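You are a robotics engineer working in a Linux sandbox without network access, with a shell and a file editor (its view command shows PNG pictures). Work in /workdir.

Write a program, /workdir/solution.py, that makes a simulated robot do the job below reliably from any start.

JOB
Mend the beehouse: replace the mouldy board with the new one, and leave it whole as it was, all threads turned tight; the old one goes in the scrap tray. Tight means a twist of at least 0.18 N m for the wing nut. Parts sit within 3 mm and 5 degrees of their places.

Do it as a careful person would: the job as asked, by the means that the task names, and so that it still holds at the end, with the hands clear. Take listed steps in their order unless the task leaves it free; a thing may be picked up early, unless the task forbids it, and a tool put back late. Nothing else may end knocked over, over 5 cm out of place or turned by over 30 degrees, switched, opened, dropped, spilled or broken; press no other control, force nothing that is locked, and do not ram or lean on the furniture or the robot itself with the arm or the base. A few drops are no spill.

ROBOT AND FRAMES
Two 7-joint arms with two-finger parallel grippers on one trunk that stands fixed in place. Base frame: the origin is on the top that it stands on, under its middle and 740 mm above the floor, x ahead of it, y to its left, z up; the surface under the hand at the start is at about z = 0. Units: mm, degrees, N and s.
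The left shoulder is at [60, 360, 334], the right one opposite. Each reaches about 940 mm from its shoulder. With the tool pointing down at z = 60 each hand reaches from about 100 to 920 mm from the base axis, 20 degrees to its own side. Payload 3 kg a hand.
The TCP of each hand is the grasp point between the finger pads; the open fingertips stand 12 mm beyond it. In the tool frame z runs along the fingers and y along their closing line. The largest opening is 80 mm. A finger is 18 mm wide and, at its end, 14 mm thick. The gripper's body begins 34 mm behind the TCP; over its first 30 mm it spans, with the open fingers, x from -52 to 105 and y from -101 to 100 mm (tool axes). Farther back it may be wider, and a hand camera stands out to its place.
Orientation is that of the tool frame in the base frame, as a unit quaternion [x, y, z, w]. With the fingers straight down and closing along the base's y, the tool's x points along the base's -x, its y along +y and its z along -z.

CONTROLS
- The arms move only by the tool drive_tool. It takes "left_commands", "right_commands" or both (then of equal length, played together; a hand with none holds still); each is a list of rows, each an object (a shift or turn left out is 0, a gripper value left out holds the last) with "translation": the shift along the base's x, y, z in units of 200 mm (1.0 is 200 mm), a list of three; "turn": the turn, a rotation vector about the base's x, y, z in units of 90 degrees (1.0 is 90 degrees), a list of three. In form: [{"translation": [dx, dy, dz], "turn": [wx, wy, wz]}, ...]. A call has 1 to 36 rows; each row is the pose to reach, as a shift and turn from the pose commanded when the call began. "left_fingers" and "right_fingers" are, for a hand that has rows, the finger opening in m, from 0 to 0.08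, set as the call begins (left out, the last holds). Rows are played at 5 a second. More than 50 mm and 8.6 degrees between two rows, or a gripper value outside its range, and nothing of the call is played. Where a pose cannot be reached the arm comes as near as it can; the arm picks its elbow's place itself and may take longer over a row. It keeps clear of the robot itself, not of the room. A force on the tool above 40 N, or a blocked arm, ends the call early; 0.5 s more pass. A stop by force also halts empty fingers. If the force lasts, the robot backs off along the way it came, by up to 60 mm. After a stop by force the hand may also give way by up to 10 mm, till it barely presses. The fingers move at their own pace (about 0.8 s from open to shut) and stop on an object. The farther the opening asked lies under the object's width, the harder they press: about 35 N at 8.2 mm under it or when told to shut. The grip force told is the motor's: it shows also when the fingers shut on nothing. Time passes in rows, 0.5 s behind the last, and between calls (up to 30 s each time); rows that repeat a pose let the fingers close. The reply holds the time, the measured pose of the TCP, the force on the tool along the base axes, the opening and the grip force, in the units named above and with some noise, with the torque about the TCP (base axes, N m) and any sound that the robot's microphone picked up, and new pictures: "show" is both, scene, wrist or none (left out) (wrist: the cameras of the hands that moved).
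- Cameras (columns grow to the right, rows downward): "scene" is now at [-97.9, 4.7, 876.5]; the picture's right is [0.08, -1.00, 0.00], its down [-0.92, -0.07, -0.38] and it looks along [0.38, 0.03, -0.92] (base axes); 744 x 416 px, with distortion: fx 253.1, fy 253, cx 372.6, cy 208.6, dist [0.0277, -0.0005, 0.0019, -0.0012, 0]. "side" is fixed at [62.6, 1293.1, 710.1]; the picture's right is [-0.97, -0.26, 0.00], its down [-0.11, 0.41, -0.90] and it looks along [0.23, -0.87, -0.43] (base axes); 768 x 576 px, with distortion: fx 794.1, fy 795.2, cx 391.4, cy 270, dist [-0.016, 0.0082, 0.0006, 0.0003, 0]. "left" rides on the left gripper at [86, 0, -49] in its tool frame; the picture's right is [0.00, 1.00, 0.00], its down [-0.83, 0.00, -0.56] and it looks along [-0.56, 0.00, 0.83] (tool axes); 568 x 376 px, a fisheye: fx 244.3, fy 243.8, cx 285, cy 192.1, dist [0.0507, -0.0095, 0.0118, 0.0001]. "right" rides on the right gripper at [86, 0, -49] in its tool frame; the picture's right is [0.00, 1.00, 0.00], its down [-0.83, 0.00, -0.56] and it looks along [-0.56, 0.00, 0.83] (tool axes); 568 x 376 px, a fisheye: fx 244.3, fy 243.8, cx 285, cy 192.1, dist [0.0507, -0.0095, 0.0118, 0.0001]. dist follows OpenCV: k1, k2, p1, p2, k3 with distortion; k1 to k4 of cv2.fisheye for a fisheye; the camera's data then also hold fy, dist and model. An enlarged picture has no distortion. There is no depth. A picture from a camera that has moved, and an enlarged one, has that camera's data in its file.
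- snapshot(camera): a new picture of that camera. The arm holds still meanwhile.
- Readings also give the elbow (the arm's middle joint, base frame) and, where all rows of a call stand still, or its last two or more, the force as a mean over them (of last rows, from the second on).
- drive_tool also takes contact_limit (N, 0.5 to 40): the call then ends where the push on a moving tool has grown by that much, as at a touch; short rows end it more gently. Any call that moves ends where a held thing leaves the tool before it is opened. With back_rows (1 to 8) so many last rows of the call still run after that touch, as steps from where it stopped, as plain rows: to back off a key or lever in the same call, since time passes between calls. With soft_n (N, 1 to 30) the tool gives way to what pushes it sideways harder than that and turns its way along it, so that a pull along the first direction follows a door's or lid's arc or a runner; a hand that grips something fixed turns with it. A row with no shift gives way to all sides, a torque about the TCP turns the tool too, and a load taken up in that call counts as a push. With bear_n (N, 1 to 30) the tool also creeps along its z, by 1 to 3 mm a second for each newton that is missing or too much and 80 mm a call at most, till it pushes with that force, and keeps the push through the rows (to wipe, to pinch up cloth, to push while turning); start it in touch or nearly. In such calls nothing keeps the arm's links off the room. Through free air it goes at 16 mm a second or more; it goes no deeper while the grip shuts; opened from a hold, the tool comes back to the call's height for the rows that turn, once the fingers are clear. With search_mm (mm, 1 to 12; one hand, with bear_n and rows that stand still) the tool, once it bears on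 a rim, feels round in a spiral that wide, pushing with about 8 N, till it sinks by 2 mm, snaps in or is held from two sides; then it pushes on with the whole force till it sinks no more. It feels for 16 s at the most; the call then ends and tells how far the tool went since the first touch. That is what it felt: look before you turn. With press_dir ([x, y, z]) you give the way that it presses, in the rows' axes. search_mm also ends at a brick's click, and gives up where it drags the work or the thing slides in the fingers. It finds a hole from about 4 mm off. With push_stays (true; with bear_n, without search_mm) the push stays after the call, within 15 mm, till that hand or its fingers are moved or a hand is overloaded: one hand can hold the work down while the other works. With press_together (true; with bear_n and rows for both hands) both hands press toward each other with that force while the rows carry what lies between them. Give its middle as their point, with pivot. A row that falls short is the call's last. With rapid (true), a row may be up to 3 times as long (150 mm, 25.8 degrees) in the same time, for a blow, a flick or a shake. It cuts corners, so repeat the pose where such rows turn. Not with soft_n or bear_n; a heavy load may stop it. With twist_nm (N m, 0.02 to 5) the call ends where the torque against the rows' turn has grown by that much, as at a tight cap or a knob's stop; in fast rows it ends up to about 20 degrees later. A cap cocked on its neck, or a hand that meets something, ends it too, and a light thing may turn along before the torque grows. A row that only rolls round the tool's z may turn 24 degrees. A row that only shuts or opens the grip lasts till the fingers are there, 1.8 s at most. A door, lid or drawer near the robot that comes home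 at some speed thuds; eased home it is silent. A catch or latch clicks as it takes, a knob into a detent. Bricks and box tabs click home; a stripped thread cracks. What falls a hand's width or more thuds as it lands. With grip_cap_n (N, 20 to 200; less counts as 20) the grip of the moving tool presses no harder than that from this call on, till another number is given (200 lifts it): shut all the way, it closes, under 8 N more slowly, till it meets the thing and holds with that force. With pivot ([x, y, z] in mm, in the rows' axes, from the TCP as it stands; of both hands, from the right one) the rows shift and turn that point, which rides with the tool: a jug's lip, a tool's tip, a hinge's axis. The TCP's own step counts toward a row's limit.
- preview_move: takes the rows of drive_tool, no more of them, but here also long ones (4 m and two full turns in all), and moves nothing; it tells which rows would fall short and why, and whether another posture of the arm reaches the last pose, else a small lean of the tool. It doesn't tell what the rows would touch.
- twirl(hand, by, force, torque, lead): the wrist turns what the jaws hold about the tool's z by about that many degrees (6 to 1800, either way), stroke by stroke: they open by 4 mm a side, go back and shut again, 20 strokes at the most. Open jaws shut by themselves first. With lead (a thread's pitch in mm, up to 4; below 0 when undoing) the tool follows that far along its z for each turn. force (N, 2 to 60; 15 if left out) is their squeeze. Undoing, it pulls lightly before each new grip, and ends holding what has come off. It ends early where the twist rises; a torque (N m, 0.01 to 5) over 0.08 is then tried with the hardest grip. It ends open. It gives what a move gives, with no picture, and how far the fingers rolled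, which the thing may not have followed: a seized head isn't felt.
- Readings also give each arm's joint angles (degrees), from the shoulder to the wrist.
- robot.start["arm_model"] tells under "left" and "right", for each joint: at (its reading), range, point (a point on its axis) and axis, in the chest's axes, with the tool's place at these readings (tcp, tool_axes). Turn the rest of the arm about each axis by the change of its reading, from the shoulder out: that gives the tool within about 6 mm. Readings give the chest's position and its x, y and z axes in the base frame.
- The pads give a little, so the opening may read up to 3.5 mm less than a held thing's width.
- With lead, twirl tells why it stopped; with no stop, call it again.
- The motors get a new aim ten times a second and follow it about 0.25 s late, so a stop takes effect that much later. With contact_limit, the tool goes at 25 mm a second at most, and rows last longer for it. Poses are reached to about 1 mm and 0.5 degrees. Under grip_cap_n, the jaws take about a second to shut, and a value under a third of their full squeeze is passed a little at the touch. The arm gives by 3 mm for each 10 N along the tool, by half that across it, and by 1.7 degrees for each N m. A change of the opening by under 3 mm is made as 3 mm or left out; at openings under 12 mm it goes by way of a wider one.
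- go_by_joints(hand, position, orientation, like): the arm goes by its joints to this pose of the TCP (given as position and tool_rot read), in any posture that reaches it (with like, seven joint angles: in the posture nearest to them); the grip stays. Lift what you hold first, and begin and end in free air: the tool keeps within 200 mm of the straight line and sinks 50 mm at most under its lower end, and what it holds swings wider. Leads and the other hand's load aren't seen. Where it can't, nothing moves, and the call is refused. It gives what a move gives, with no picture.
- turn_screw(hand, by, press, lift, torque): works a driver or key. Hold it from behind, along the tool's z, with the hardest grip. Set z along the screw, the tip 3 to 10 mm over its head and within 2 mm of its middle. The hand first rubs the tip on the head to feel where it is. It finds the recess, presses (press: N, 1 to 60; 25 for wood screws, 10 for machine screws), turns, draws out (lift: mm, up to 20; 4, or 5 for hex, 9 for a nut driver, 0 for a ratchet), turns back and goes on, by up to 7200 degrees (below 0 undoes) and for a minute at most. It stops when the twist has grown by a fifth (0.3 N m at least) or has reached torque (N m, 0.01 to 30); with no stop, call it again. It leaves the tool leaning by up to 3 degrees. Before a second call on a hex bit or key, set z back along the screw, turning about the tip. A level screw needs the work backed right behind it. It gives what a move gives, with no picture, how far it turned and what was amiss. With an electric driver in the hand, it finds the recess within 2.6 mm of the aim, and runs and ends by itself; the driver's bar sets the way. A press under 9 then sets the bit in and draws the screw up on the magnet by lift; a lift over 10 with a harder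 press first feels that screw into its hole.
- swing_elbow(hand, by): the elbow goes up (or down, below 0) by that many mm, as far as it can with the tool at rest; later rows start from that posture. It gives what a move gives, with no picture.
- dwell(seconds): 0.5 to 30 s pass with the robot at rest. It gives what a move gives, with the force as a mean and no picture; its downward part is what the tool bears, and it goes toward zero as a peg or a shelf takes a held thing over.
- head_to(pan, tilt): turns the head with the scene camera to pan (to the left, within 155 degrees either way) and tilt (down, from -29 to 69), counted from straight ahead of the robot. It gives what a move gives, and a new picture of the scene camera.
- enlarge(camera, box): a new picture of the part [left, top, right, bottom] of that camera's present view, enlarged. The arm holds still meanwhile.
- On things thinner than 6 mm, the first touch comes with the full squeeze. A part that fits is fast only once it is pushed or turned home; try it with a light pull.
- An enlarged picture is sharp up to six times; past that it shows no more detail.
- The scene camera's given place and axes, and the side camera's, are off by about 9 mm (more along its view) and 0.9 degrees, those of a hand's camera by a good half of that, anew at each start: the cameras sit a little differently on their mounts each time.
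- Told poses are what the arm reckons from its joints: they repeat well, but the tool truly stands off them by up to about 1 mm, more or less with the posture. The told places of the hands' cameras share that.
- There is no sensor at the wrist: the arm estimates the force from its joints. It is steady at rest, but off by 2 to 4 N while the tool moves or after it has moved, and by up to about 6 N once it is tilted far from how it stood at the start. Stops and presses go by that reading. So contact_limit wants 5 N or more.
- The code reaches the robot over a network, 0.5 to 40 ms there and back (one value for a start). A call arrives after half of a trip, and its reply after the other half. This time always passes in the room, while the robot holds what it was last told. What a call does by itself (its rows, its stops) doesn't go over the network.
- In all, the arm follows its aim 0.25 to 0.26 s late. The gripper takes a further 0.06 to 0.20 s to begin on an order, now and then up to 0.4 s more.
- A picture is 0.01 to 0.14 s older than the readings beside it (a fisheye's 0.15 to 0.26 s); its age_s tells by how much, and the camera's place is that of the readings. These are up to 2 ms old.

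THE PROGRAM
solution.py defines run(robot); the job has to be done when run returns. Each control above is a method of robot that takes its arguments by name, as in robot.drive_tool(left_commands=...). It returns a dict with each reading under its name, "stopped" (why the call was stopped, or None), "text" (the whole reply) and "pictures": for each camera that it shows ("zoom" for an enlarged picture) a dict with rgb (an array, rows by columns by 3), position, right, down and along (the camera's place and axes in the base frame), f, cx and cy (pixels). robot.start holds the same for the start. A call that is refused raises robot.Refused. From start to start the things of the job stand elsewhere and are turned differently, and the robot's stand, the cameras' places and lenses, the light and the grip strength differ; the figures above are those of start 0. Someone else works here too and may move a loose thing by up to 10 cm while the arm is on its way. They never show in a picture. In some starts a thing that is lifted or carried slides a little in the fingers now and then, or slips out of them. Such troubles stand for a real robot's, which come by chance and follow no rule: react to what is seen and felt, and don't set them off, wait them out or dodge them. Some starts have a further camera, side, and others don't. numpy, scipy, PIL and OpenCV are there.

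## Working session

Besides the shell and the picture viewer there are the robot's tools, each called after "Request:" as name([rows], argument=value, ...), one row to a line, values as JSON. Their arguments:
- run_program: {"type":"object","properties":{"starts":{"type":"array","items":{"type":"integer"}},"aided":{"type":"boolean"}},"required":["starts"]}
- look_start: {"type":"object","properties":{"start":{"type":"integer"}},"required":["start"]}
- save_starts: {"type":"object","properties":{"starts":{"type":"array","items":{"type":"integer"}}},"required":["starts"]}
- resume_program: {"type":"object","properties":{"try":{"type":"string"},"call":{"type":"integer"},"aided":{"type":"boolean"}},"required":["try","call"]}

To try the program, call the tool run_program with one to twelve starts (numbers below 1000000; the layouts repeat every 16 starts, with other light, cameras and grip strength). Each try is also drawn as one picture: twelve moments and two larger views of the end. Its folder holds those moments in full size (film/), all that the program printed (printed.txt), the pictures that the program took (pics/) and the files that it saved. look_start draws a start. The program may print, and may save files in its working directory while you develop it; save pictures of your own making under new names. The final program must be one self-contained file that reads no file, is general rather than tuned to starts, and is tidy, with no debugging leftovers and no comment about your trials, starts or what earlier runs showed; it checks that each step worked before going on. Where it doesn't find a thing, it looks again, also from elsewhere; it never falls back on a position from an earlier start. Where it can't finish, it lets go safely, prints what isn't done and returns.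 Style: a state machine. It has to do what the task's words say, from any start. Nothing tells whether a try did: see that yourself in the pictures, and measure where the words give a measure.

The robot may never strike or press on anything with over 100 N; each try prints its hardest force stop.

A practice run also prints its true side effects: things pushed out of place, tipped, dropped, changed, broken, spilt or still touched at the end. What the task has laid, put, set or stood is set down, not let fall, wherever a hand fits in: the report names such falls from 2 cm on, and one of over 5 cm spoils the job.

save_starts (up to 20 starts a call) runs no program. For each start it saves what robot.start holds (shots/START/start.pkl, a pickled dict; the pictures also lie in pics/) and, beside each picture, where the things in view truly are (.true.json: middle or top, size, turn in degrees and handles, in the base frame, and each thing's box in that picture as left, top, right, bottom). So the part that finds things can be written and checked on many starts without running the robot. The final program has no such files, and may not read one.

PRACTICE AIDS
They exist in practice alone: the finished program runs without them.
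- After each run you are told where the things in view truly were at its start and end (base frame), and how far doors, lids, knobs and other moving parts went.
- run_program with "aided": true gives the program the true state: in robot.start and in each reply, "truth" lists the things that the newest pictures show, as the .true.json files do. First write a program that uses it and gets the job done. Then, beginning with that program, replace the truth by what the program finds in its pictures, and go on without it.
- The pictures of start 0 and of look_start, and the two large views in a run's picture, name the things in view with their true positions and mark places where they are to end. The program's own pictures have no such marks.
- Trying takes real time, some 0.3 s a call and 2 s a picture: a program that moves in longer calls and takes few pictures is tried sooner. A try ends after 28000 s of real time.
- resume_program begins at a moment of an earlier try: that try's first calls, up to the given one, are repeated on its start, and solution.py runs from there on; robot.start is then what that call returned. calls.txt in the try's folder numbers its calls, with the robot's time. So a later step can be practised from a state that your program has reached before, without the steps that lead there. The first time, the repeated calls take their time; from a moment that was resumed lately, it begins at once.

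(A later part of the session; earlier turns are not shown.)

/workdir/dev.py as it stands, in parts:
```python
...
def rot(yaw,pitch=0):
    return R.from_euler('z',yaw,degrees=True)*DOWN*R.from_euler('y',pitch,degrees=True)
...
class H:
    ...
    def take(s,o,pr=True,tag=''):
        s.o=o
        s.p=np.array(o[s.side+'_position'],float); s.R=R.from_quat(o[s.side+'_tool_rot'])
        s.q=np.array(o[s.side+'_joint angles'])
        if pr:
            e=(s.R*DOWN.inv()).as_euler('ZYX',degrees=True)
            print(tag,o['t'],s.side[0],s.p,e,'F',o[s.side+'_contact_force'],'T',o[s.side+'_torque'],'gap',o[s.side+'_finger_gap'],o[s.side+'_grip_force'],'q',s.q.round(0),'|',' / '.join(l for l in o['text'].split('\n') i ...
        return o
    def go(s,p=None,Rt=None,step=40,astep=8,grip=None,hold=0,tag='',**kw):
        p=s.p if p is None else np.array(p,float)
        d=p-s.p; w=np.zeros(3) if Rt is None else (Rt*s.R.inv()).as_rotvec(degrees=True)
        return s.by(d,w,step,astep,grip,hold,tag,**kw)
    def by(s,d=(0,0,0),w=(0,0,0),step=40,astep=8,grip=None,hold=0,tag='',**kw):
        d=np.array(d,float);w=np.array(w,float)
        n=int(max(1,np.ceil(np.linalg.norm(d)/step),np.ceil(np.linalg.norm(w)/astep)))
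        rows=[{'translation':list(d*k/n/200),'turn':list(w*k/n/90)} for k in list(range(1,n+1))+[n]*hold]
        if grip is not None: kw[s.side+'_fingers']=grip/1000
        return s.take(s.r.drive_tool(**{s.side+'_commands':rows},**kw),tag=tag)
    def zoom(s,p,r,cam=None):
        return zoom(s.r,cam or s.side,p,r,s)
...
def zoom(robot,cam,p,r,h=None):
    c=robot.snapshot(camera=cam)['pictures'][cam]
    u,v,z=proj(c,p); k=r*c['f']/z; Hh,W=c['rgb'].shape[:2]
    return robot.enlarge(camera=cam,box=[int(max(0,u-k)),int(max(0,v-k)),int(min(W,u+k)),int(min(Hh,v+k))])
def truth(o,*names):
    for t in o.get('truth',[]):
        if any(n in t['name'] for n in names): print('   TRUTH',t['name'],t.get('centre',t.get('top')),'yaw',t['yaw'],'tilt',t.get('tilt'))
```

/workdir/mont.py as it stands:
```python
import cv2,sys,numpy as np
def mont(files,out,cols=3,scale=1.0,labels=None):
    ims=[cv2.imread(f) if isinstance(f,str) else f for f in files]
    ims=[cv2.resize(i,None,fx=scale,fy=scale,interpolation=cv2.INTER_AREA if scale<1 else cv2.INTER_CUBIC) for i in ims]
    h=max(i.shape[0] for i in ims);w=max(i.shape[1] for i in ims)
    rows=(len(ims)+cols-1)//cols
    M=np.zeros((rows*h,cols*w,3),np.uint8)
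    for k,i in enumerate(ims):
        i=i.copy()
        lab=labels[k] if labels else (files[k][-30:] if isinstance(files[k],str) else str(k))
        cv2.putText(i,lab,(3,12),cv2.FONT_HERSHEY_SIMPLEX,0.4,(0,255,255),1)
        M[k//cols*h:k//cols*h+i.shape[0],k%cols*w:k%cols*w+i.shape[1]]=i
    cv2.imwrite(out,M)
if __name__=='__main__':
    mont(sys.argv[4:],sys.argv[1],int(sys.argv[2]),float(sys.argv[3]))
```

View /workdir/v/a.png

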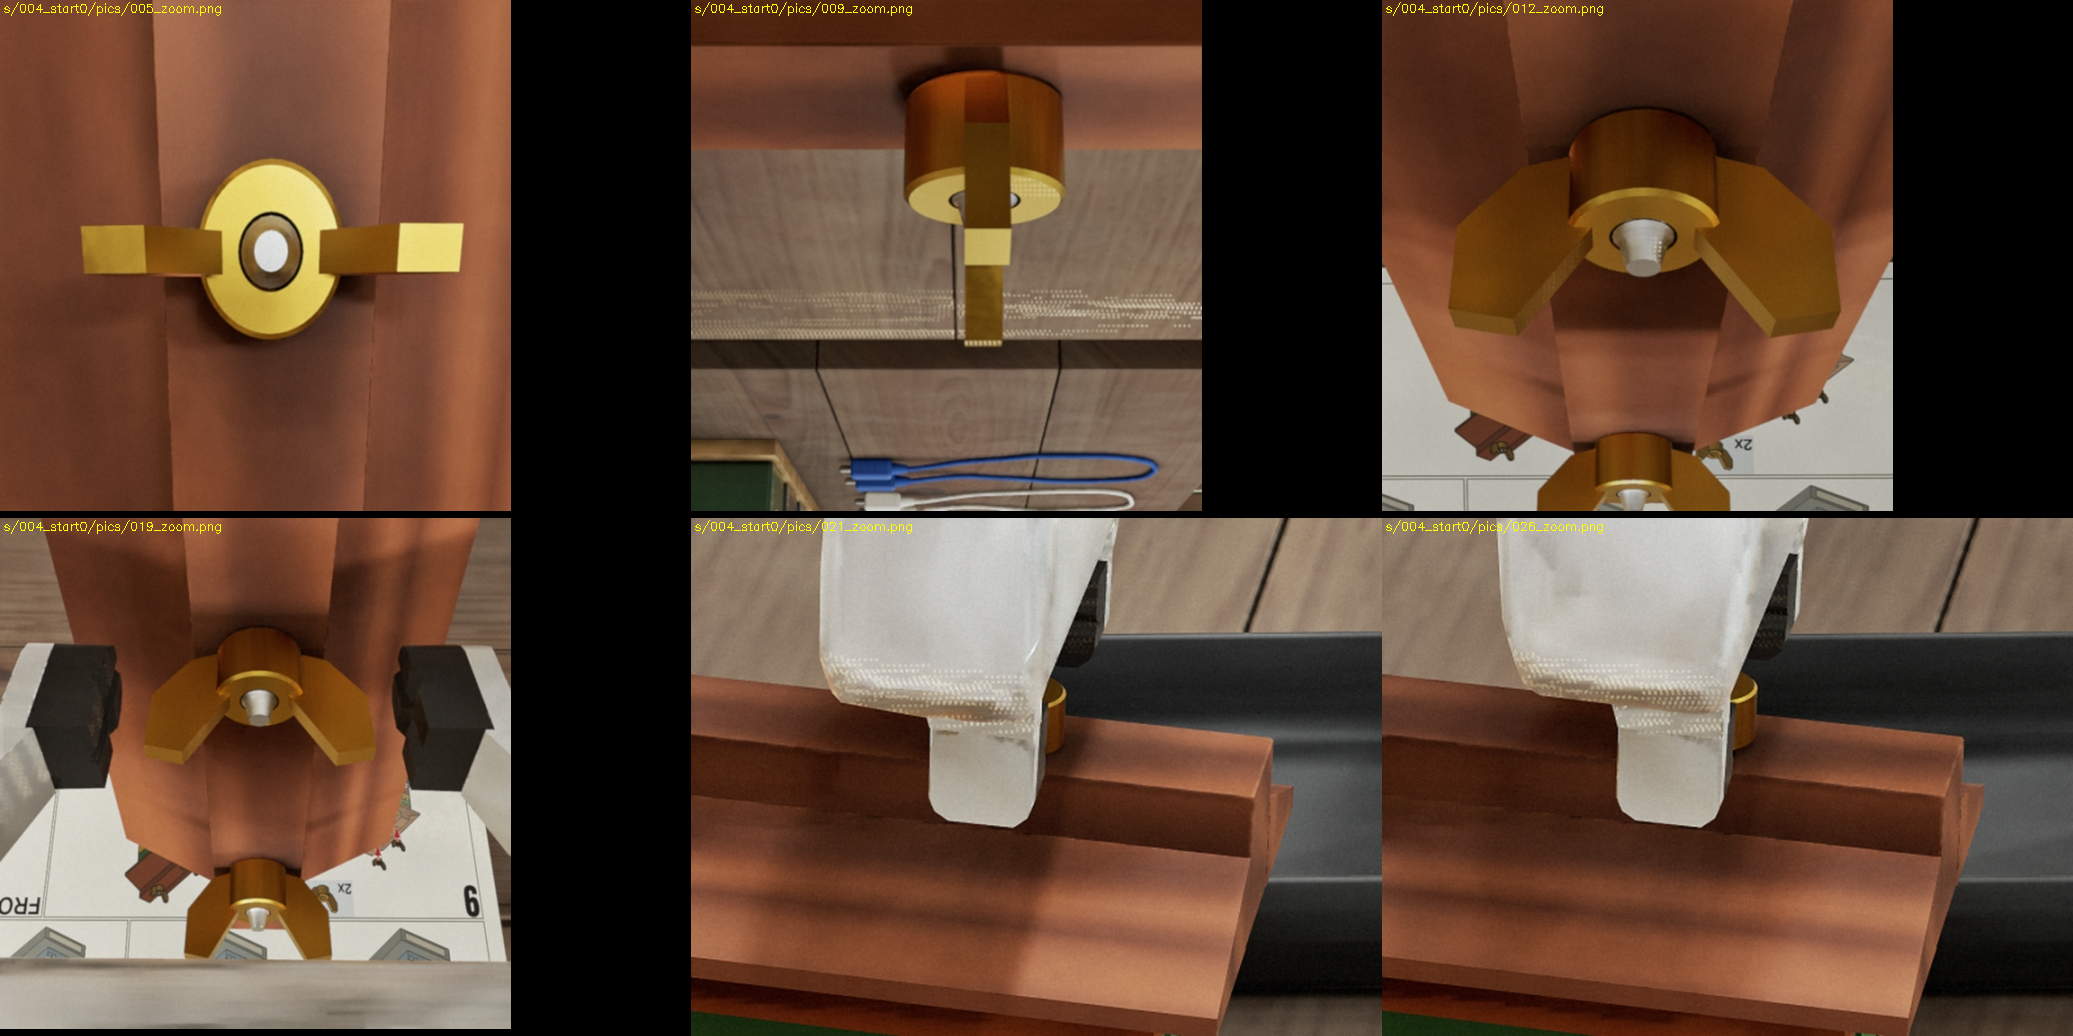

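```bash
cd /workdir; tail -8 runs/004_start0/calls.txt; cat > solution.py <<'E'
import sys; sys.path.insert(0,'/workdir')
from dev import *
def run(robot):
    A=H(robot,'right')
    for k in range(4):
        t=time.time()
        o=A.take(robot.twirl(hand='right',by=-1080,force=30,lead=-1.0)); print('real',time.time()-t); truth(robot.snapshot(camera='right'),'nut')
        if o['right_finger_gap']<40: break
    A.zoom(A.p,35)
    A.by([0,0,20],step=5)
    A.zoom(A.p,35)
    truth(robot.snapshot(camera='right'),'nut')
    A.zoom([240,170,168],45,'side')
E
```

```text
20 40.9 s twirl
21 40.9 s snapshot
22 40.9 s snapshot
23 41.0 s enlarge
24 76.2 s twirl
25 76.2 s snapshot
26 76.3 s snapshot
27 76.3 s enlarge
```

Request:
resume_program(try="004_start0", call=27, aided=true)

```text
start 0: the program ran to its end; ended at 205 s after 12 calls; force stops 0; side effects: nest nut is still touched; picture: runs/005_start0/film.png
truly, at the start (base frame, mm): blue nest board middle [285.0, 170.0, 30.0], turned -90.0 degrees; white nest board middle [285.0, 170.0, 46.0], turned -90.0 degrees; red nest board middle [285.0, 170.0, 62.0], turned -90.0 degrees; new board middle [267.0, 373.0, 8.0], turned -178.0 degrees; green nest board middle [285.0, 170.0, 94.0], turned -90.0 degrees; orange nest board middle [285.0, 170.0, 110.0], turned -90.0 degrees; nest roof middle [285.0, 170.0, 133.0], turned -90.0 degrees; wing nut middle [240.0, 170.0, 158.0], turned -90.0 degrees; wing nut middle [330.0, 170.0, 158.0], turned -90.0 degrees; mouldy board middle [285.0, 170.0, 78.0], turned -90.0 degrees; scrap tray top [208.0, -84.0, 4.0], turned -75.0 degrees; leaflet middle [600.0, 98.0, 133.0], turned -88.0 degrees
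truly, at the end (base frame, mm): blue nest board middle [285.0, 170.0, 30.0], turned -90.0 degrees; white nest board middle [285.0, 170.0, 46.0], turned -90.0 degrees; red nest board middle [285.0, 170.0, 62.0], turned -90.0 degrees; new board middle [267.0, 373.0, 8.0], turned -178.0 degrees; green nest board middle [285.0, 170.0, 94.0], turned -90.0 degrees; orange nest board middle [285.0, 170.0, 110.0], turned -90.0 degrees; nest roof middle [285.0, 170.0, 133.0], turned -90.0 degrees; wing nut middle [240.0, 169.0, 189.0], turned 30.0 degrees; wing nut middle [330.0, 170.0, 158.0], turned -90.0 degrees; mouldy board middle [285.0, 170.0, 78.0], turned -90.0 degrees; scrap tray top [208.0, -84.0, 4.0], turned -75.0 degrees; slate foot middle [285.0, 170.0, 81.0], turned -90.0 degrees; scrap tray middle [208.0, -84.0, 14.0], turned -75.0 degrees; leaflet middle [600.0, 98.0, 133.0], turned -88.0 degrees
 143.2 r [239.7 170.1 167.7] [-59.49   0.65  -0.24] F [-0.4, -0.9, 0.7] T [0.14, -0.11, 0.0] gap 54.3 0.1 q [  10.   32.   63.  123.  -39.   48. -203.] | fingers rolled: -840.0 / strokes: 6
real 121.87196564674377
   TRUTH wing nut [240.0, 170.0, 162.0] yaw 30.0 tilt 0
   TRUTH wing nut [330.0, 170.0, 158.0] yaw -90.0 tilt 0
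 203.2 r [239.3 170.  174.3] [-58.98   0.81  -0.2 ] F [-1.2, 0.4, 0.2] T [-0.09, -0.19, -0.11] gap 35.2 26.8 q [   6.   36.   68.  122.  -43.   51. -201.] | fingers rolled: -720.0 / strokes: 5 / stopped: it has come off its thread and is still held
real 97.67897248268127
   TRUTH wing nut [239.0, 170.0, 168.0] yaw 30.0 tilt 1
   TRUTH wing nut [330.0, 170.0, 158.0] yaw -90.0 tilt 0
 204.7 r [240.  169.9 194.4] [-58.92   0.81  -0.19] F [-1.4, -1.1, -0.4] T [0.18, -0.09, 0.07] gap 35.2 34.5 q [   4.   34.   71.  122.  -41.   53. -202.] | 
   TRUTH wing nut [240.0, 170.0, 189.0] yaw 30.0 tilt 1
   TRUTH wing nut [330.0, 170.0, 158.0] yaw -90.0 tilt 0
```

```bash
cd /workdir; cat > solution.py <<'E'
import sys; sys.path.insert(0,'/workdir')
from dev import *
def run(robot):
    t0=time.time(); print('begin',time.strftime('%X'))
    L=H(robot,'left'); A=H(robot,'right')
    c=np.array([t for t in robot.start['truth'] if t['name']=='nest roof'][0]['centre'])*[1,1,0]
    L.go([300,700,400]); print('real',time.time()-t0)
    robot.enlarge(camera='scene',box=[200,60,560,300])
    A.go(c+[100,0,400],rot(0),hold=2,show='wrist')
    A.go(c+[60,0,250],rot(0),show='wrist')
    for k in range(3): A.take(robot.dwell(seconds=0.5))
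    print('real',time.time()-t0)
    A.zoom(c+[0,0,140],100); print('real',time.time()-t0)
    robot.enlarge(camera='right',box=[130,235,230,345])
    robot.enlarge(camera='right',box=[340,235,440,345])
    for yaw,off in((60,[30,50,270]),(120,[-30,50,270]),(180,[-60,0,250])):
        A.go(c+off,rot(yaw),hold=3,astep=20 if False else 8,grip=0 if yaw==180 else None)
        A.zoom(c+[0,0,140],100)
    robot.enlarge(camera='right',box=[235,235,335,345])
    print('real',time.time()-t0)
    A.go(c+[0,-120,250],rot(90))
    A.go(c+[-60,-85,20],rot(90),hold=2,show='wrist')
    A.by([0,30,0],step=3,contact_limit=25)
    A.take(robot.dwell(seconds=0.5))
    truth(robot.snapshot(camera='scene'),'foot','roof')
    A.by([0,-30,0])
    print('real',time.time()-t0,time.strftime('%X'))
E
```

```text
(no output)
```

Request:
run_program(starts=[2,6,7,12], aided=true)

```text
start 2: the program ran to its end; ended at 27 s after 27 calls; force stops 1, the hardest at 44 N; side effects: none; picture: runs/006_start2/film.png
truly, at the start (base frame, mm): blue nest board middle [285.0, 120.0, 30.0], turned -90.0 degrees; white nest board middle [285.0, 120.0, 46.0], turned -90.0 degrees; red nest board middle [285.0, 120.0, 62.0], turned -90.0 degrees; new board middle [319.0, 343.0, 8.0], turned -78.0 degrees; green nest board middle [285.0, 120.0, 94.0], turned -90.0 degrees; orange nest board middle [285.0, 120.0, 110.0], turned -90.0 degrees; nest roof middle [285.0, 120.0, 133.0], turned -90.0 degrees; wing nut middle [240.0, 120.0, 158.0], turned -90.0 degrees; wing nut middle [330.0, 120.0, 158.0], turned -90.0 degrees; mouldy board middle [285.0, 120.0, 78.0], turned -90.0 degrees; scrap tray top [204.0, -145.0, 4.0], turned -94.0 degrees; leaflet middle [577.0,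 0.0, 133.0], turned -88.0 degrees; slate foot middle [285.0, 120.0, 81.0], turned -90.0 degrees
truly, at the end (base frame, mm): blue nest board middle [285.0, 122.0, 30.0], turned -90.0 degrees; white nest board middle [285.0, 122.0, 46.0], turned -90.0 degrees; red nest board middle [285.0, 122.0, 62.0], turned -90.0 degrees; new board middle [319.0, 343.0, 8.0], turned -78.0 degrees; green nest board middle [285.0, 122.0, 94.0], turned -90.0 degrees; orange nest board middle [285.0, 122.0, 110.0], turned -90.0 degrees; nest roof middle [285.0, 122.0, 133.0], turned -90.0 degrees; wing nut middle [240.0, 122.0, 158.0], turned -90.0 degrees; wing nut middle [330.0, 122.0, 158.0], turned -89.0 degrees; mouldy board middle [285.0, 122.0, 78.0], turned -90.0 degrees; scrap tray top [204.0, -145.0, 4.0], turned -94.0 degrees; slate foot middle [285.0, 122.0, 81.0], turned -90.0 degrees; scrap tray middle [204.0, -145.0, 14.0], turned -94.0 degrees; leaflet middle [577.0, 0.0, 133.0], turned -88.0 degrees
 [0. 0. 0.] F [1.3, -1.8, -0.8] T [0.21, 0.16, -0.13] gap 80.0 0.1 q [ 41.   3.  15. 104.  -1.  72.  57.] | 
 6.6 r [345.6 120.  249.4] [ 0.   -0.11  0.  ] F [0.6, -0.3, -0.1] T [0.06, 0.13, 0.05] gap 80.0 0.1 q [ 43.   8.  17. 122.  -3.  50.  61.] | 
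 7.7 r [345.9 119.6 249.6] [0. 0. 0.] F [0.3, -0.3, 0.0] T [0.06, 0.11, 0.02] gap 80.0 0.1 q [ 43.   8.  17. 122.  -3.  50.  61.] | 
 8.7 r [345.8 119.6 249.5] [0. 0. 0.] F [0.4, -0.3, -0.2] T [0.05, 0.12, 0.02] gap 80.0 0.1 q [ 43.   8.  17. 122.  -3.  50.  61.] | 
 9.7 r [345.8 119.6 249.5] [0. 0. 0.] F [0.3, -0.3, -0.1] T [0.06, 0.11, 0.01] gap 80.0 0.2 q [ 43.   8.  17. 122.  -3.  50.  61.] | 
real 14.069718599319458
real 17.30610203742981
 12.5 r [314.9 169.9 269.7] [59.9  -0.21  0.14] F [1.3, 0.3, 0.3] T [0.05, 0.17, -0.17] gap 80.0 0.0 q [ 42.  11.  24. 115.  -5.  55.   8.] | 
 15.3 r [255.2 170.5 270.2] [119.9    0.06   0.1 ] F [1.7, -1.0, 0.7] T [0.2, 0.27, -0.07] gap 80.0 0.1 q [ 40.   8.  31. 120.  -5.  54. -47.] | 
 18.1 r [224.8 120.  250. ] [-179.66    0.34   -0.34] F [1.3, 0.0, 1.0] T [0.0, 0.22, -0.06] gap 0.0 25.0 q [  37.   -1.   34.  133.    1.   48. -110.] | 
real 40.04493260383606
 21.0 r [285.2  -0.3 249.8] [89.59 -0.24  0.08] F [0.3, 0.9, 1.5] T [-0.03, 0.14, -0.12] gap 0.0 25.0 q [ 27. -17.  31. 148.  12.  47. -41.] | 
 23.1 r [239.1  27.2  77.7] [90.08 -0.57 -0.08] F [0.9, 0.0, 3.3] T [0.08, 0.24, -0.11] gap 0.0 0.0 q [ 31.  14.  30. 150. -22.  18.  -9.] | stops so far: 1, the hardest at 44 N / stopped in row 7 (right hand): the force on the tool passed its limit at 44 N (the readings are from after the stop); the commanded pose is now the measured one
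 24.6 r [239.7  34.2  79.9] [90.16 -0.65 -0.33] F [-0.2, -2.8, 3.7] T [0.31, 0.14, -0.06] gap 0.0 0.3 q [ 31.  14.  30. 149. -22.  19.  -8.] | stops so far: 1, the hardest at 44 N / stopped in row 5 (right hand): the force on the tool changed by as much as was asked; the commanded pose now lies on the row's line, as far along as the tool got
 25.6 r [239.6  34.2  80. ] [90.08 -0.73 -0.08] F [0.1, -3.1, 4.7] T [0.37, 0.1, -0.15] gap 0.0 0.0 q [ 31.  14.  30. 149. -22.  19.  -9.] | stops so far: 1, the hardest at 44 N
   TRUTH nest roof [285.0, 122.0, 133.0] yaw -90.0 tilt 0
   TRUTH slate foot [285.0, 122.0, 81.0] yaw -90.0 tilt 0
 26.6 r [239.    4.1  78.6] [90.    0.08 -0.24] F [0.3, 0.3, 1.1] T [0.06, 0.21, -0.01] gap 0.0 0.2 q [ 29.  11.  31. 154. -21.  17. -11.] | stops so far: 1, the hardest at 44 N
real 62.52704048156738 16:15:35

start 6: the program ran to its end; ended at 27 s after 27 calls; force stops 1, the hardest at 59 N; side effects: none; picture: runs/006_start6/film.png
truly, at the start (base frame, mm): blue nest board middle [285.0, 120.0, 30.0], turned -90.0 degrees; white nest board middle [285.0, 120.0, 46.0], turned -90.0 degrees; red nest board middle [285.0, 120.0, 62.0], turned -90.0 degrees; new board middle [298.0, 359.0, 8.0], turned 52.0 degrees; green nest board middle [285.0, 120.0, 94.0], turned -90.0 degrees; orange nest board middle [285.0, 120.0, 110.0], turned -90.0 degrees; nest roof middle [285.0, 120.0, 133.0], turned -90.0 degrees; wing nut middle [240.0, 120.0, 158.0], turned -90.0 degrees; wing nut middle [330.0, 120.0, 158.0], turned -90.0 degrees; mouldy board middle [285.0, 120.0, 78.0], turned -90.0 degrees; scrap tray top [329.0, -289.0, 4.0], turned -81.0 degrees; leaflet middle [504.0, 89.0, 133.0], turned -89.0 degrees
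truly, at the end (base frame, mm): blue nest board middle [285.0, 123.0, 30.0], turned -91.0 degrees; white nest board middle [285.0, 123.0, 46.0], turned -91.0 degrees; red nest board middle [285.0, 123.0, 62.0], turned -91.0 degrees; new board middle [298.0, 359.0, 8.0], turned 52.0 degrees; green nest board middle [285.0, 123.0, 94.0], turned -91.0 degrees; orange nest board middle [285.0, 123.0, 110.0], turned -91.0 degrees; nest roof middle [285.0, 123.0, 133.0], turned -91.0 degrees; wing nut middle [240.0, 123.0, 158.0], turned -91.0 degrees; wing nut middle [330.0, 122.0, 158.0], turned -90.0 degrees; mouldy board middle [285.0, 123.0, 78.0], turned -91.0 degrees; scrap tray top [329.0, -289.0, 4.0], turned -81.0 degrees; slate foot middle [285.0, 123.0, 81.0], turned -91.0 degrees; leaflet middle [504.0, 89.0, 133.0], turned -89.0 degrees; scrap tray middle [329.0, -289.0, 14.0], turned -81.0 degrees
.08, 0.03] gap 80.0 0.0 q [ 38.   3.  18. 104.  -1.  72.  57.] | 
 7.5 r [344.5 120.4 250.4] [ 0.   -0.23  0.  ] F [-1.6, -2.0, 0.4] T [0.15, -0.09, 0.1] gap 80.0 0.1 q [ 40.   8.  20. 122.  -4.  51.  62.] | 
 8.5 r [344.7 120.1 249.9] [ 0.   -0.11  0.  ] F [-1.5, -1.8, 0.7] T [0.05, -0.1, 0.08] gap 80.0 0.0 q [ 40.   8.  20. 122.  -4.  50.  62.] | 
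 9.5 r [344.7 120.1 249.9] [ 0.   -0.11  0.  ] F [-1.5, -1.5, 0.7] T [0.04, -0.12, 0.08] gap 80.0 0.0 q [ 40.   8.  20. 122.  -4.  50.  62.] | 
 10.5 r [344.7 120.1 249.9] [ 0.   -0.11  0.  ] F [-1.4, -1.7, 0.6] T [0.05, -0.11, 0.08] gap 80.0 0.1 q [ 40.   8.  20. 122.  -4.  50.  62.] | 
real 14.886841058731079
real 18.219855785369873
 13.4 r [315.3 170.1 270.2] [59.84  0.21 -0.14] F [-1.3, -1.9, 0.7] T [0.06, -0.11, 0.0] gap 80.0 0.0 q [ 39.  12.  27. 114.  -7.  56.   9.] | 
 16.2 r [255.3 169.7 269.7] [120.    -0.1    0.06] F [-0.8, -1.8, 0.1] T [0.18, 0.04, 0.14] gap 80.0 0.1 q [ 36.   8.  34. 120.  -6.  54. -46.] | 
 18.9 r [224.9 120.2 250. ] [-179.89    0.23    0.  ] F [-0.9, -0.9, 1.6] T [0.06, -0.12, 0.07] gap 0.0 20.5 q [  33.   -1.   38.  133.    1.   48. -109.] | 
real 42.479928493499756
 21.9 r [284.8   0.3 250.2] [89.92 -0.24  0.08] F [-1.4, -0.2, 0.9] T [-0.17, -0.02, 0.04] gap 0.0 20.1 q [ 24. -18.  34. 148.  14.  48. -42.] | 
 23.9 r [240.8  28.9  75.9] [89.68 -2.43 -0.32] F [-0.3, -3.6, 3.6] T [0.5, 0.02, 0.06] gap 0.9 0.1 q [ 28.  15.  32. 151. -26.  16.  -6.] | stops so far: 1, the hardest at 59 N / stopped in row 7 (right hand): the force on the tool passed its limit at 59 N (the readings are from after the stop); the commanded pose is now the measured one
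 25.2 r [241.   34.6  77.3] [90.01 -2.67 -0.41] F [-1.2, -2.9, 2.9] T [0.16, -0.15, 0.0] gap 0.0 0.1 q [ 28.  15.  32. 150. -26.  16.  -6.] | stops so far: 1, the hardest at 59 N / stopped in row 4 (right hand): the force on the tool changed by as much as was asked; the commanded pose now lies on the row's line, as far along as the tool got
 26.2 r [240.9  34.4  77.4] [89.69 -2.51 -0.56] F [-1.5, -5.0, 5.0] T [0.41, -0.05, 0.11] gap 0.0 0.1 q [ 29.  15.  31. 150. -26.  16.  -6.] | stops so far: 1, the hardest at 59 N
   TRUTH nest roof [285.0, 123.0, 133.0] yaw -91.0 tilt 0
   TRUTH slate foot [285.0, 123.0, 81.0] yaw -91.0 tilt 0
 27.0 r [240.8   5.6  75.6] [89.52 -1.87 -0.56] F [-1.5, 0.2, -0.3] T [-0.09, 0.02, 0.09] gap 0.0 0.1 q [ 26.  13.  32. 154. -25.  14.  -8.] | stops so far: 1, the hardest at 59 N
real 66.82529973983765 16:15:40

start 7: the program ran to its end; ended at 27 s after 27 calls; force stops 1, the hardest at 40 N; side effects: none; picture: runs/006_start7/film.png
truly, at the start (base frame, mm): blue nest board middle [285.0, 170.0, 30.0], turned -90.0 degrees; white nest board middle [285.0, 170.0, 46.0], turned -90.0 degrees; red nest board middle [285.0, 170.0, 62.0], turned -90.0 degrees; new board middle [271.0, 435.0, 8.0], turned 126.0 degrees; green nest board middle [285.0, 170.0, 94.0], turned -90.0 degrees; orange nest board middle [285.0, 170.0, 110.0], turned -90.0 degrees; nest roof middle [285.0, 170.0, 133.0], turned -90.0 degrees; wing nut middle [240.0, 170.0, 158.0], turned -90.0 degrees; wing nut middle [330.0, 170.0, 158.0], turned -90.0 degrees; mouldy board middle [285.0, 170.0, 78.0], turned -90.0 degrees; scrap tray top [318.0, -216.0, 4.0], turned -74.0 degrees; leaflet middle [577.0, 78.0, 133.0], turned -85.0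 degrees
truly, at the end (base frame, mm): blue nest board middle [285.0, 174.0, 30.0], turned -91.0 degrees; white nest board middle [285.0, 174.0, 46.0], turned -91.0 degrees; red nest board middle [285.0, 174.0, 62.0], turned -91.0 degrees; new board middle [271.0, 435.0, 8.0], turned 126.0 degrees; green nest board middle [285.0, 175.0, 94.0], turned -92.0 degrees; orange nest board middle [285.0, 175.0, 110.0], turned -92.0 degrees; nest roof middle [285.0, 175.0, 133.0], turned -92.0 degrees; wing nut middle [240.0, 175.0, 158.0], turned -91.0 degrees; wing nut middle [330.0, 173.0, 158.0], turned -91.0 degrees; mouldy board middle [285.0, 175.0, 78.0], turned -92.0 degrees; scrap tray top [318.0, -216.0, 4.0], turned -74.0 degrees; slate foot middle [285.0, 174.0, 81.0], turned -91.0 degrees; scrap tray middle [318.0, -216.0, 14.0], turned -74.0 degrees; leaflet middle [577.0, 78.0, 133.0], turned -85.0 degrees
. 0.] F [-0.1, -1.6, 0.0] T [0.3, 0.0, -0.06] gap 80.1 0.0 q [44. 11. 16. 94. -3. 75. 60.] | 
 6.8 r [345.  170.1 250.3] [ 0.   -0.11  0.  ] F [-0.4, -0.1, 0.5] T [0.09, -0.1, -0.04] gap 80.1 0.0 q [ 46.  15.  17. 113.  -5.  53.  65.] | 
 7.8 r [345.1 170.1 250.1] [0. 0. 0.] F [-0.7, 0.0, 0.4] T [0.11, -0.12, -0.07] gap 80.1 0.1 q [ 46.  15.  17. 113.  -5.  54.  65.] | 
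 8.9 r [345.1 170.1 250.1] [0. 0. 0.] F [-0.6, 0.1, 0.3] T [0.1, -0.11, -0.06] gap 80.1 0.0 q [ 46.  15.  17. 113.  -5.  54.  65.] | 
 9.9 r [345.1 170.1 250.1] [0. 0. 0.] F [-0.6, 0.1, 0.3] T [0.1, -0.12, -0.06] gap 80.1 0.0 q [ 46.  15.  17. 113.  -5.  54.  65.] | 
real 14.953817129135132
real 18.710944652557373
 12.7 r [315.1 220.3 269.4] [60.    0.21 -0.14] F [-0.4, -0.6, 0.4] T [0.05, 0.04, 0.03] gap 80.1 0.1 q [ 44.  20.  25. 104. -10.  59.  13.] | 
 15.4 r [255.  219.8 270.6] [119.84   0.06   0.1 ] F [-0.8, -0.2, -0.2] T [0.22, -0.1, -0.04] gap 80.1 0.0 q [ 39.  17.  35. 109. -12.  58. -41.] | 
 18.2 r [225.3 170.2 249.2] [-179.89   -0.11   -0.  ] F [-0.6, 0.7, 0.7] T [-0.04, -0.02, 0.0] gap 0.0 21.2 q [  29.   10.   45.  123.   -8.   51. -102.] | 
real 42.262877464294434
 21.2 r [284.9  50.5 250.1] [89.84 -0.16  0.  ] F [-1.2, -1.3, 0.1] T [0.24, -0.15, 0.05] gap 0.0 21.4 q [ 23.  -9.  38. 140.   8.  47. -34.] | 
 23.0 r [239.4  76.3  78.1] [90.08 -0.4  -0.08] F [0.3, -3.2, 4.7] T [0.36, 0.24, 0.19] gap 0.0 0.0 q [ 32.  20.  31. 142. -27.  23.  -3.] | stops so far: 1, the hardest at 40 N / stopped in row 7 (right hand): the force on the tool passed its limit at 40 N (the readings are from after the stop); the commanded pose is now the measured one
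 25.0 r [240.1  92.   80.9] [89.84 -1.78 -0.32] F [-0.6, -0.6, 0.7] T [0.17, -0.11, 0.0] gap 0.0 0.1 q [ 33.  21.  31. 140. -27.  23.  -2.] | stops so far: 1, the hardest at 40 N / stopped in row 7 (right hand): the force on the tool changed by as much as was asked; the commanded pose now lies on the row's line, as far along as the tool got
 26.0 r [240.3  91.9  81.3] [89.84 -1.62 -0.32] F [-0.6, -0.8, 0.7] T [0.24, -0.13, -0.03] gap 0.0 0.1 q [ 33.  21.  31. 140. -27.  23.  -2.] | stops so far: 1, the hardest at 40 N
   TRUTH nest roof [285.0, 175.0, 133.0] yaw -92.0 tilt 0
   TRUTH slate foot [285.0, 174.0, 81.0] yaw -91.0 tilt 0
 26.8 r [239.9  62.2  81.5] [89.84 -1.7  -0.24] F [-0.1, 1.0, 0.3] T [0.14, -0.09, 0.06] gap 0.0 0.0 q [ 30.  18.  32. 145. -26.  20.  -4.] | stops so far: 1, the hardest at 40 N
real 62.13074469566345 16:15:37

start 12: the program ran to its end; ended at 26 s after 27 calls; force stops 1, the hardest at 58 N; side effects: none; picture: runs/006_start12/film.png
truly, at the start (base frame, mm): blue nest board middle [285.0, 220.0, 30.0], turned -90.0 degrees; white nest board middle [285.0, 220.0, 46.0], turned -90.0 degrees; red nest board middle [285.0, 220.0, 62.0], turned -90.0 degrees; new board middle [267.0, 589.0, 8.0], turned -16.0 degrees; green nest board middle [285.0, 220.0, 94.0], turned -90.0 degrees; orange nest board middle [285.0, 220.0, 110.0], turned -90.0 degrees; nest roof middle [285.0, 220.0, 133.0], turned -90.0 degrees; wing nut middle [240.0, 220.0, 158.0], turned -90.0 degrees; wing nut middle [330.0, 220.0, 158.0], turned -90.0 degrees; mouldy board middle [285.0, 220.0, 78.0], turned -90.0 degrees; scrap tray top [198.0, -141.0, 4.0], turned -80.0 degrees; leaflet middle [585.0, 155.0, 133.0], turned -74.0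 degrees
truly, at the end (base frame, mm): blue nest board middle [284.0, 228.0, 30.0], turned -92.0 degrees; white nest board middle [284.0, 228.0, 46.0], turned -92.0 degrees; red nest board middle [284.0, 228.0, 62.0], turned -92.0 degrees; new board middle [267.0, 589.0, 8.0], turned -16.0 degrees; green nest board middle [284.0, 229.0, 94.0], turned -92.0 degrees; orange nest board middle [284.0, 229.0, 110.0], turned -92.0 degrees; nest roof middle [284.0, 229.0, 133.0], turned -92.0 degrees; wing nut middle [239.0, 230.0, 158.0], turned -92.0 degrees; wing nut middle [329.0, 227.0, 158.0], turned -92.0 degrees; mouldy board middle [284.0, 229.0, 78.0], turned -92.0 degrees; scrap tray top [198.0, -141.0, 4.0], turned -80.0 degrees; slate foot middle [284.0, 228.0, 81.0], turned -92.0 degrees; scrap tray middle [198.0, -141.0, 14.0], turned -80.0 degrees; leaflet middle [585.0, 155.0, 133.0], turned -74.0 degrees
, -0.23] gap 80.1 0.1 q [50. 20. 13. 82. -4. 78. 63.] | 
 5.9 r [344.3 220.6 250. ] [ 0.   -0.11  0.  ] F [-0.7, -0.6, -0.4] T [0.0, -0.19, -0.17] gap 80.1 0.0 q [ 52.  22.  14. 102.  -6.  57.  68.] | 
 6.9 r [344.6 220.4 250.2] [-0.11  0.    0.  ] F [-0.7, -0.5, -0.3] T [-0.01, -0.18, -0.17] gap 80.1 0.1 q [ 52.  22.  14. 102.  -6.  57.  68.] | 
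 7.9 r [344.6 220.4 250.2] [-0.11  0.    0.  ] F [-0.5, -0.6, -0.5] T [0.0, -0.16, -0.18] gap 80.1 0.0 q [ 52.  22.  14. 102.  -6.  57.  68.] | 
 9.0 r [344.6 220.4 250.2] [-0.11  0.    0.  ] F [-0.5, -0.8, -0.2] T [0.02, -0.17, -0.18] gap 80.1 0.0 q [ 52.  22.  14. 102.  -6.  57.  68.] | 
real 13.440017700195312
real 17.021416187286377
 11.8 r [315.5 270.1 269.6] [60.16  0.04  0.16] F [-0.8, -0.6, 0.4] T [-0.08, -0.01, -0.16] gap 80.1 0.1 q [ 49.  28.  23.  91. -12.  63.  15.] | 
 14.6 r [254.8 269.6 270.2] [119.9   -0.02  -0.26] F [0.5, -0.1, 0.4] T [-0.06, -0.01, -0.14] gap 80.1 0.0 q [ 44.  26.  34.  97. -16.  62. -37.] | 
 17.4 r [224.8 220.2 250.1] [-180.      0.11    0.  ] F [-0.2, -0.5, 1.3] T [-0.05, 0.13, -0.02] gap 0.0 27.0 q [ 31.  20.  46. 112. -18.  55. -94.] | 
real 39.96435570716858
 20.5 r [284.7  99.9 249.7] [90.16 -0.24  0.4 ] F [0.0, 0.0, 0.3] T [-0.04, -0.05, -0.12] gap 0.0 27.4 q [ 26.  -0.  38. 132.   1.  48. -27.] | 
 22.2 r [240.6 128.1  76.9] [89.84 -1.05 -0.08] F [-0.3, -4.4, 4.7] T [0.27, -0.12, -0.12] gap 0.0 0.1 q [ 38.  25.  28. 132. -26.  26.  -2.] | stops so far: 1, the hardest at 58 N / stopped in row 6 (right hand): the force on the tool passed its limit at 58 N (the readings are from after the stop); the commanded pose is now the measured one
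 24.3 r [240.9 146.4  79.9] [89.85 -2.27 -0.48] F [0.4, -0.9, 1.4] T [-0.09, 0.03, -0.08] gap 0.0 0.1 q [ 40.  26.  28. 130. -27.  26.  -1.] | stops so far: 1, the hardest at 58 N / stopped in row 8 (right hand): the force on the tool changed by as much as was asked; the commanded pose now lies on the row's line, as far along as the tool got
 25.3 r [241.  146.1  80. ] [89.85 -2.27 -0.48] F [0.0, -0.5, 0.9] T [-0.12, 0.02, -0.06] gap 0.0 0.1 q [ 40.  26.  28. 130. -27.  27.  -1.] | stops so far: 1, the hardest at 58 N
   TRUTH nest roof [284.0, 229.0, 133.0] yaw -92.0 tilt 0
   TRUTH slate foot [284.0, 228.0, 81.0] yaw -92.0 tilt 0
 26.1 r [240.8 115.   79.9] [89.85 -2.27 -0.48] F [0.1, -0.4, 0.7] T [-0.09, 0.06, -0.02] gap 0.0 0.0 q [ 37.  23.  28. 136. -26.  24.  -2.] | stops so far: 1, the hardest at 58 N
real 64.08797144889832 16:15:38
```

```bash
cd /workdir; ls runs; grep -h -e begin -e real runs/00[6-9]*/printed.txt
```

```text
002_start0
003_start0
004_start0
005_start0
006_start12
006_start2
006_start6
006_start7
begin 16:14:34
real 2.3240208625793457
real 13.440017700195312
real 17.021416187286377
real 39.96435570716858
real 64.08797144889832 16:15:38
begin 16:14:33
real 2.6158628463745117
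real 14.069718599319458
real 17.30610203742981
real 40.04493260383606
real 62.52704048156738 16:15:35
begin 16:14:33
real 3.3654870986938477
real 14.886841058731079
real 18.219855785369873
real 42.479928493499756
real 66.82529973983765 16:15:40
begin 16:14:35
real 2.808229684829712
real 14.953817129135132
real 18.710944652557373
real 42.262877464294434
real 62.13074469566345 16:15:37
```

```bash
cd /workdir; P=runs/006_start6/pics; ls $P | grep png | tr '\n' ' '; python3 mont.py v/a.png 3 0.9 $(ls $P/*_zoom.png | tail -7) $P/003_right.png $P/004_right.png
```

```text
000_left.png 000_right.png 000_scene.png 000_side.png 002_zoom.png 003_right.png 005_right.png 009_right.png 010_zoom.png 011_zoom.png 012_zoom.png 015_right.png 016_zoom.png 018_right.png 019_zoom.png 022_right.png 023_zoom.png 024_zoom.png 026_right.png 030_scene.png [ WARN:0@0.141] global loadsave.cpp:275 findDecoder imread_('runs/006_start6/pics/004_right.png'): can't open/read file: check file path/integrity
Traceback (most recent call last):
  File "/workdir/mont.py", line 15, in <module>
    mont(sys.argv[4:],sys.argv[1],int(sys.argv[2]),float(sys.argv[3]))
    ~~~~^^^^^^^^^^^^^^^^^^^^^^^^^^^^^^^^^^^^^^^^^^^^^^^^^^^^^^^^^^^^^^
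  File "/workdir/mont.py", line 4, in mont
    ims=[cv2.resize(i,None,fx=scale,fy=scale,interpolation=cv2.INTER_AREA if scale<1 else cv2.INTER_CUBIC) for i in ims]
         ~~~~~~~~~~^^^^^^^^^^^^^^^^^^^^^^^^^^^^^^^^^^^^^^^^^^^^^^^^^^^^^^^^^^^^^^^^^^^^^^^^^^^^^^^^^^^^^^^
cv2.error: OpenCV(4.12.0) /io/opencv/modules/imgproc/src/resize.cpp:4208: error: (-215:Assertion failed) !ssize.empty() in function 'resize'
```

View /workdir/v/a.png

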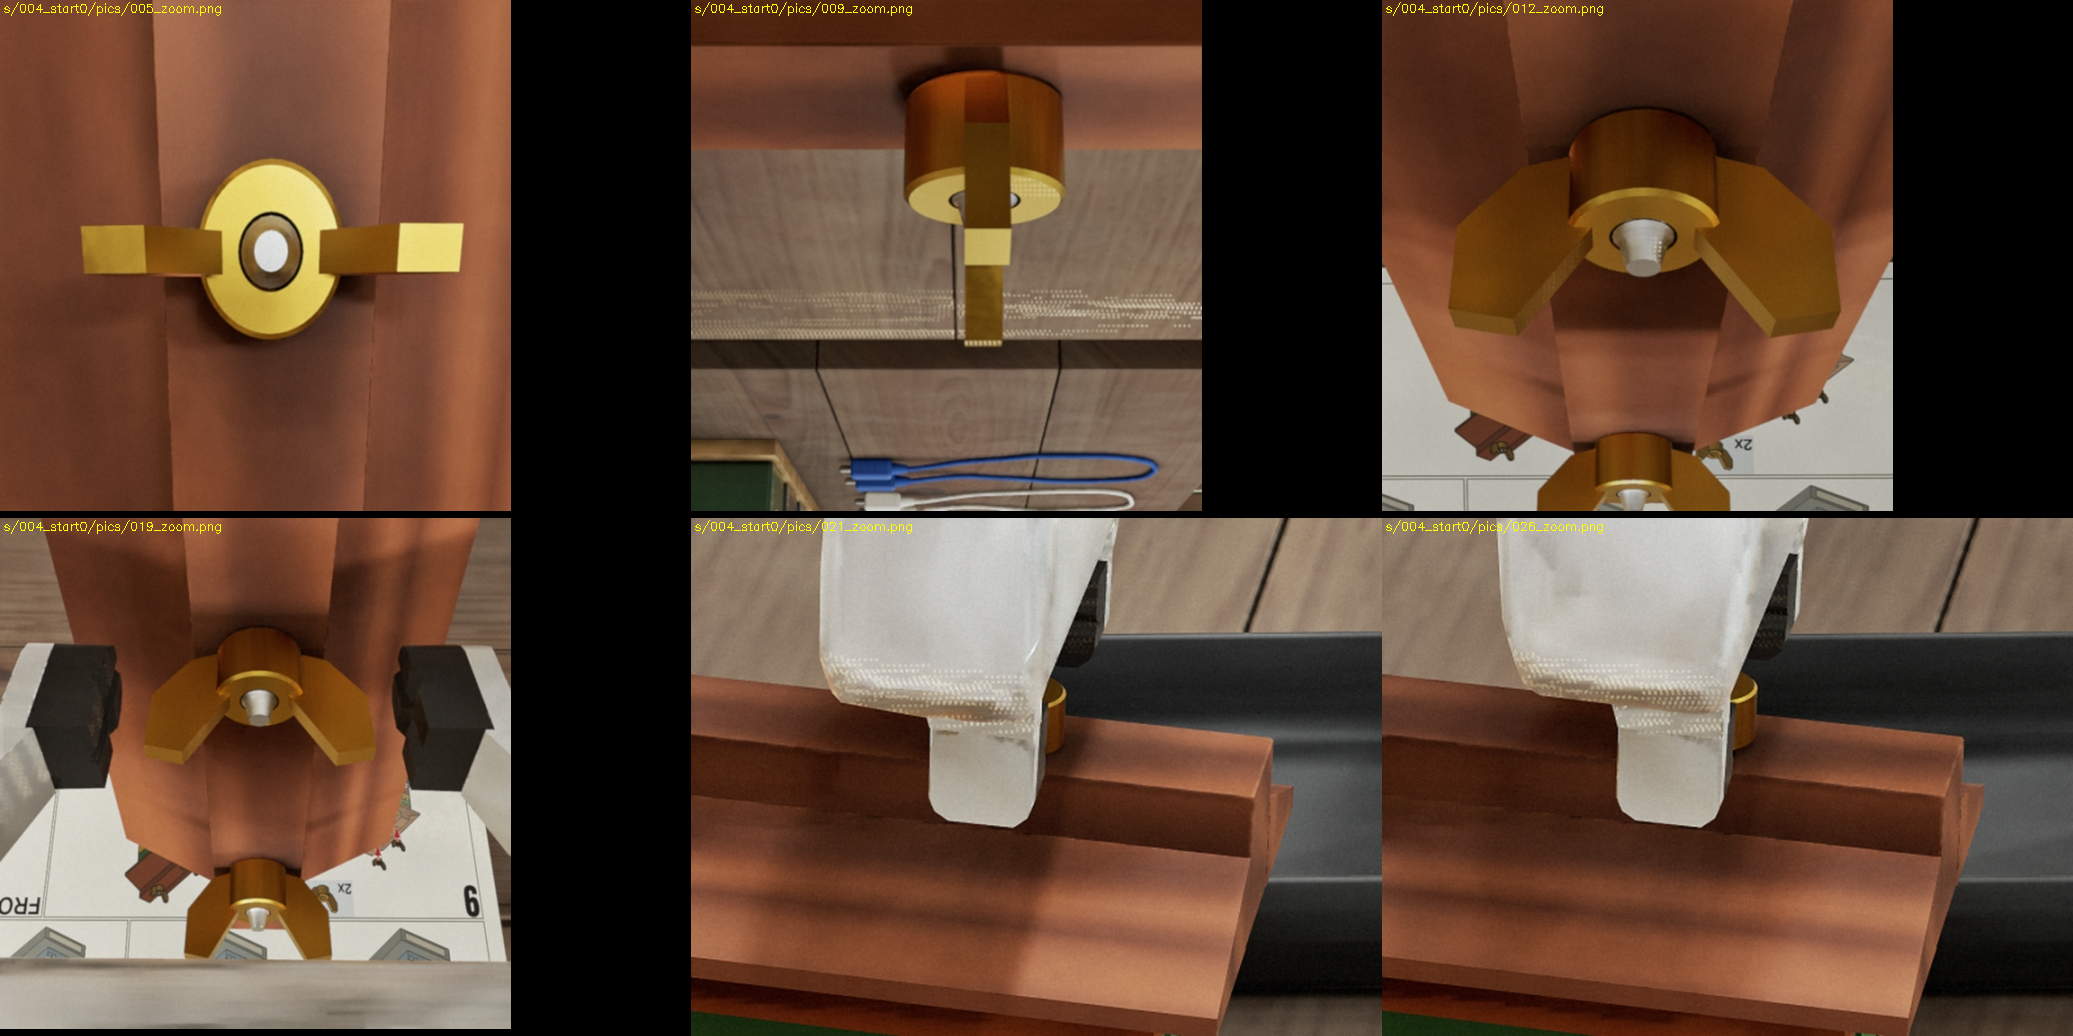

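```bash
cd /workdir; P=runs/006_start6/pics; rm v/a.png; python3 mont.py v/a.png 3 0.9 $(ls $P/*_zoom.png | tail -7) $P/003_right.png $P/005_right.png
```

```text
(no output)
```

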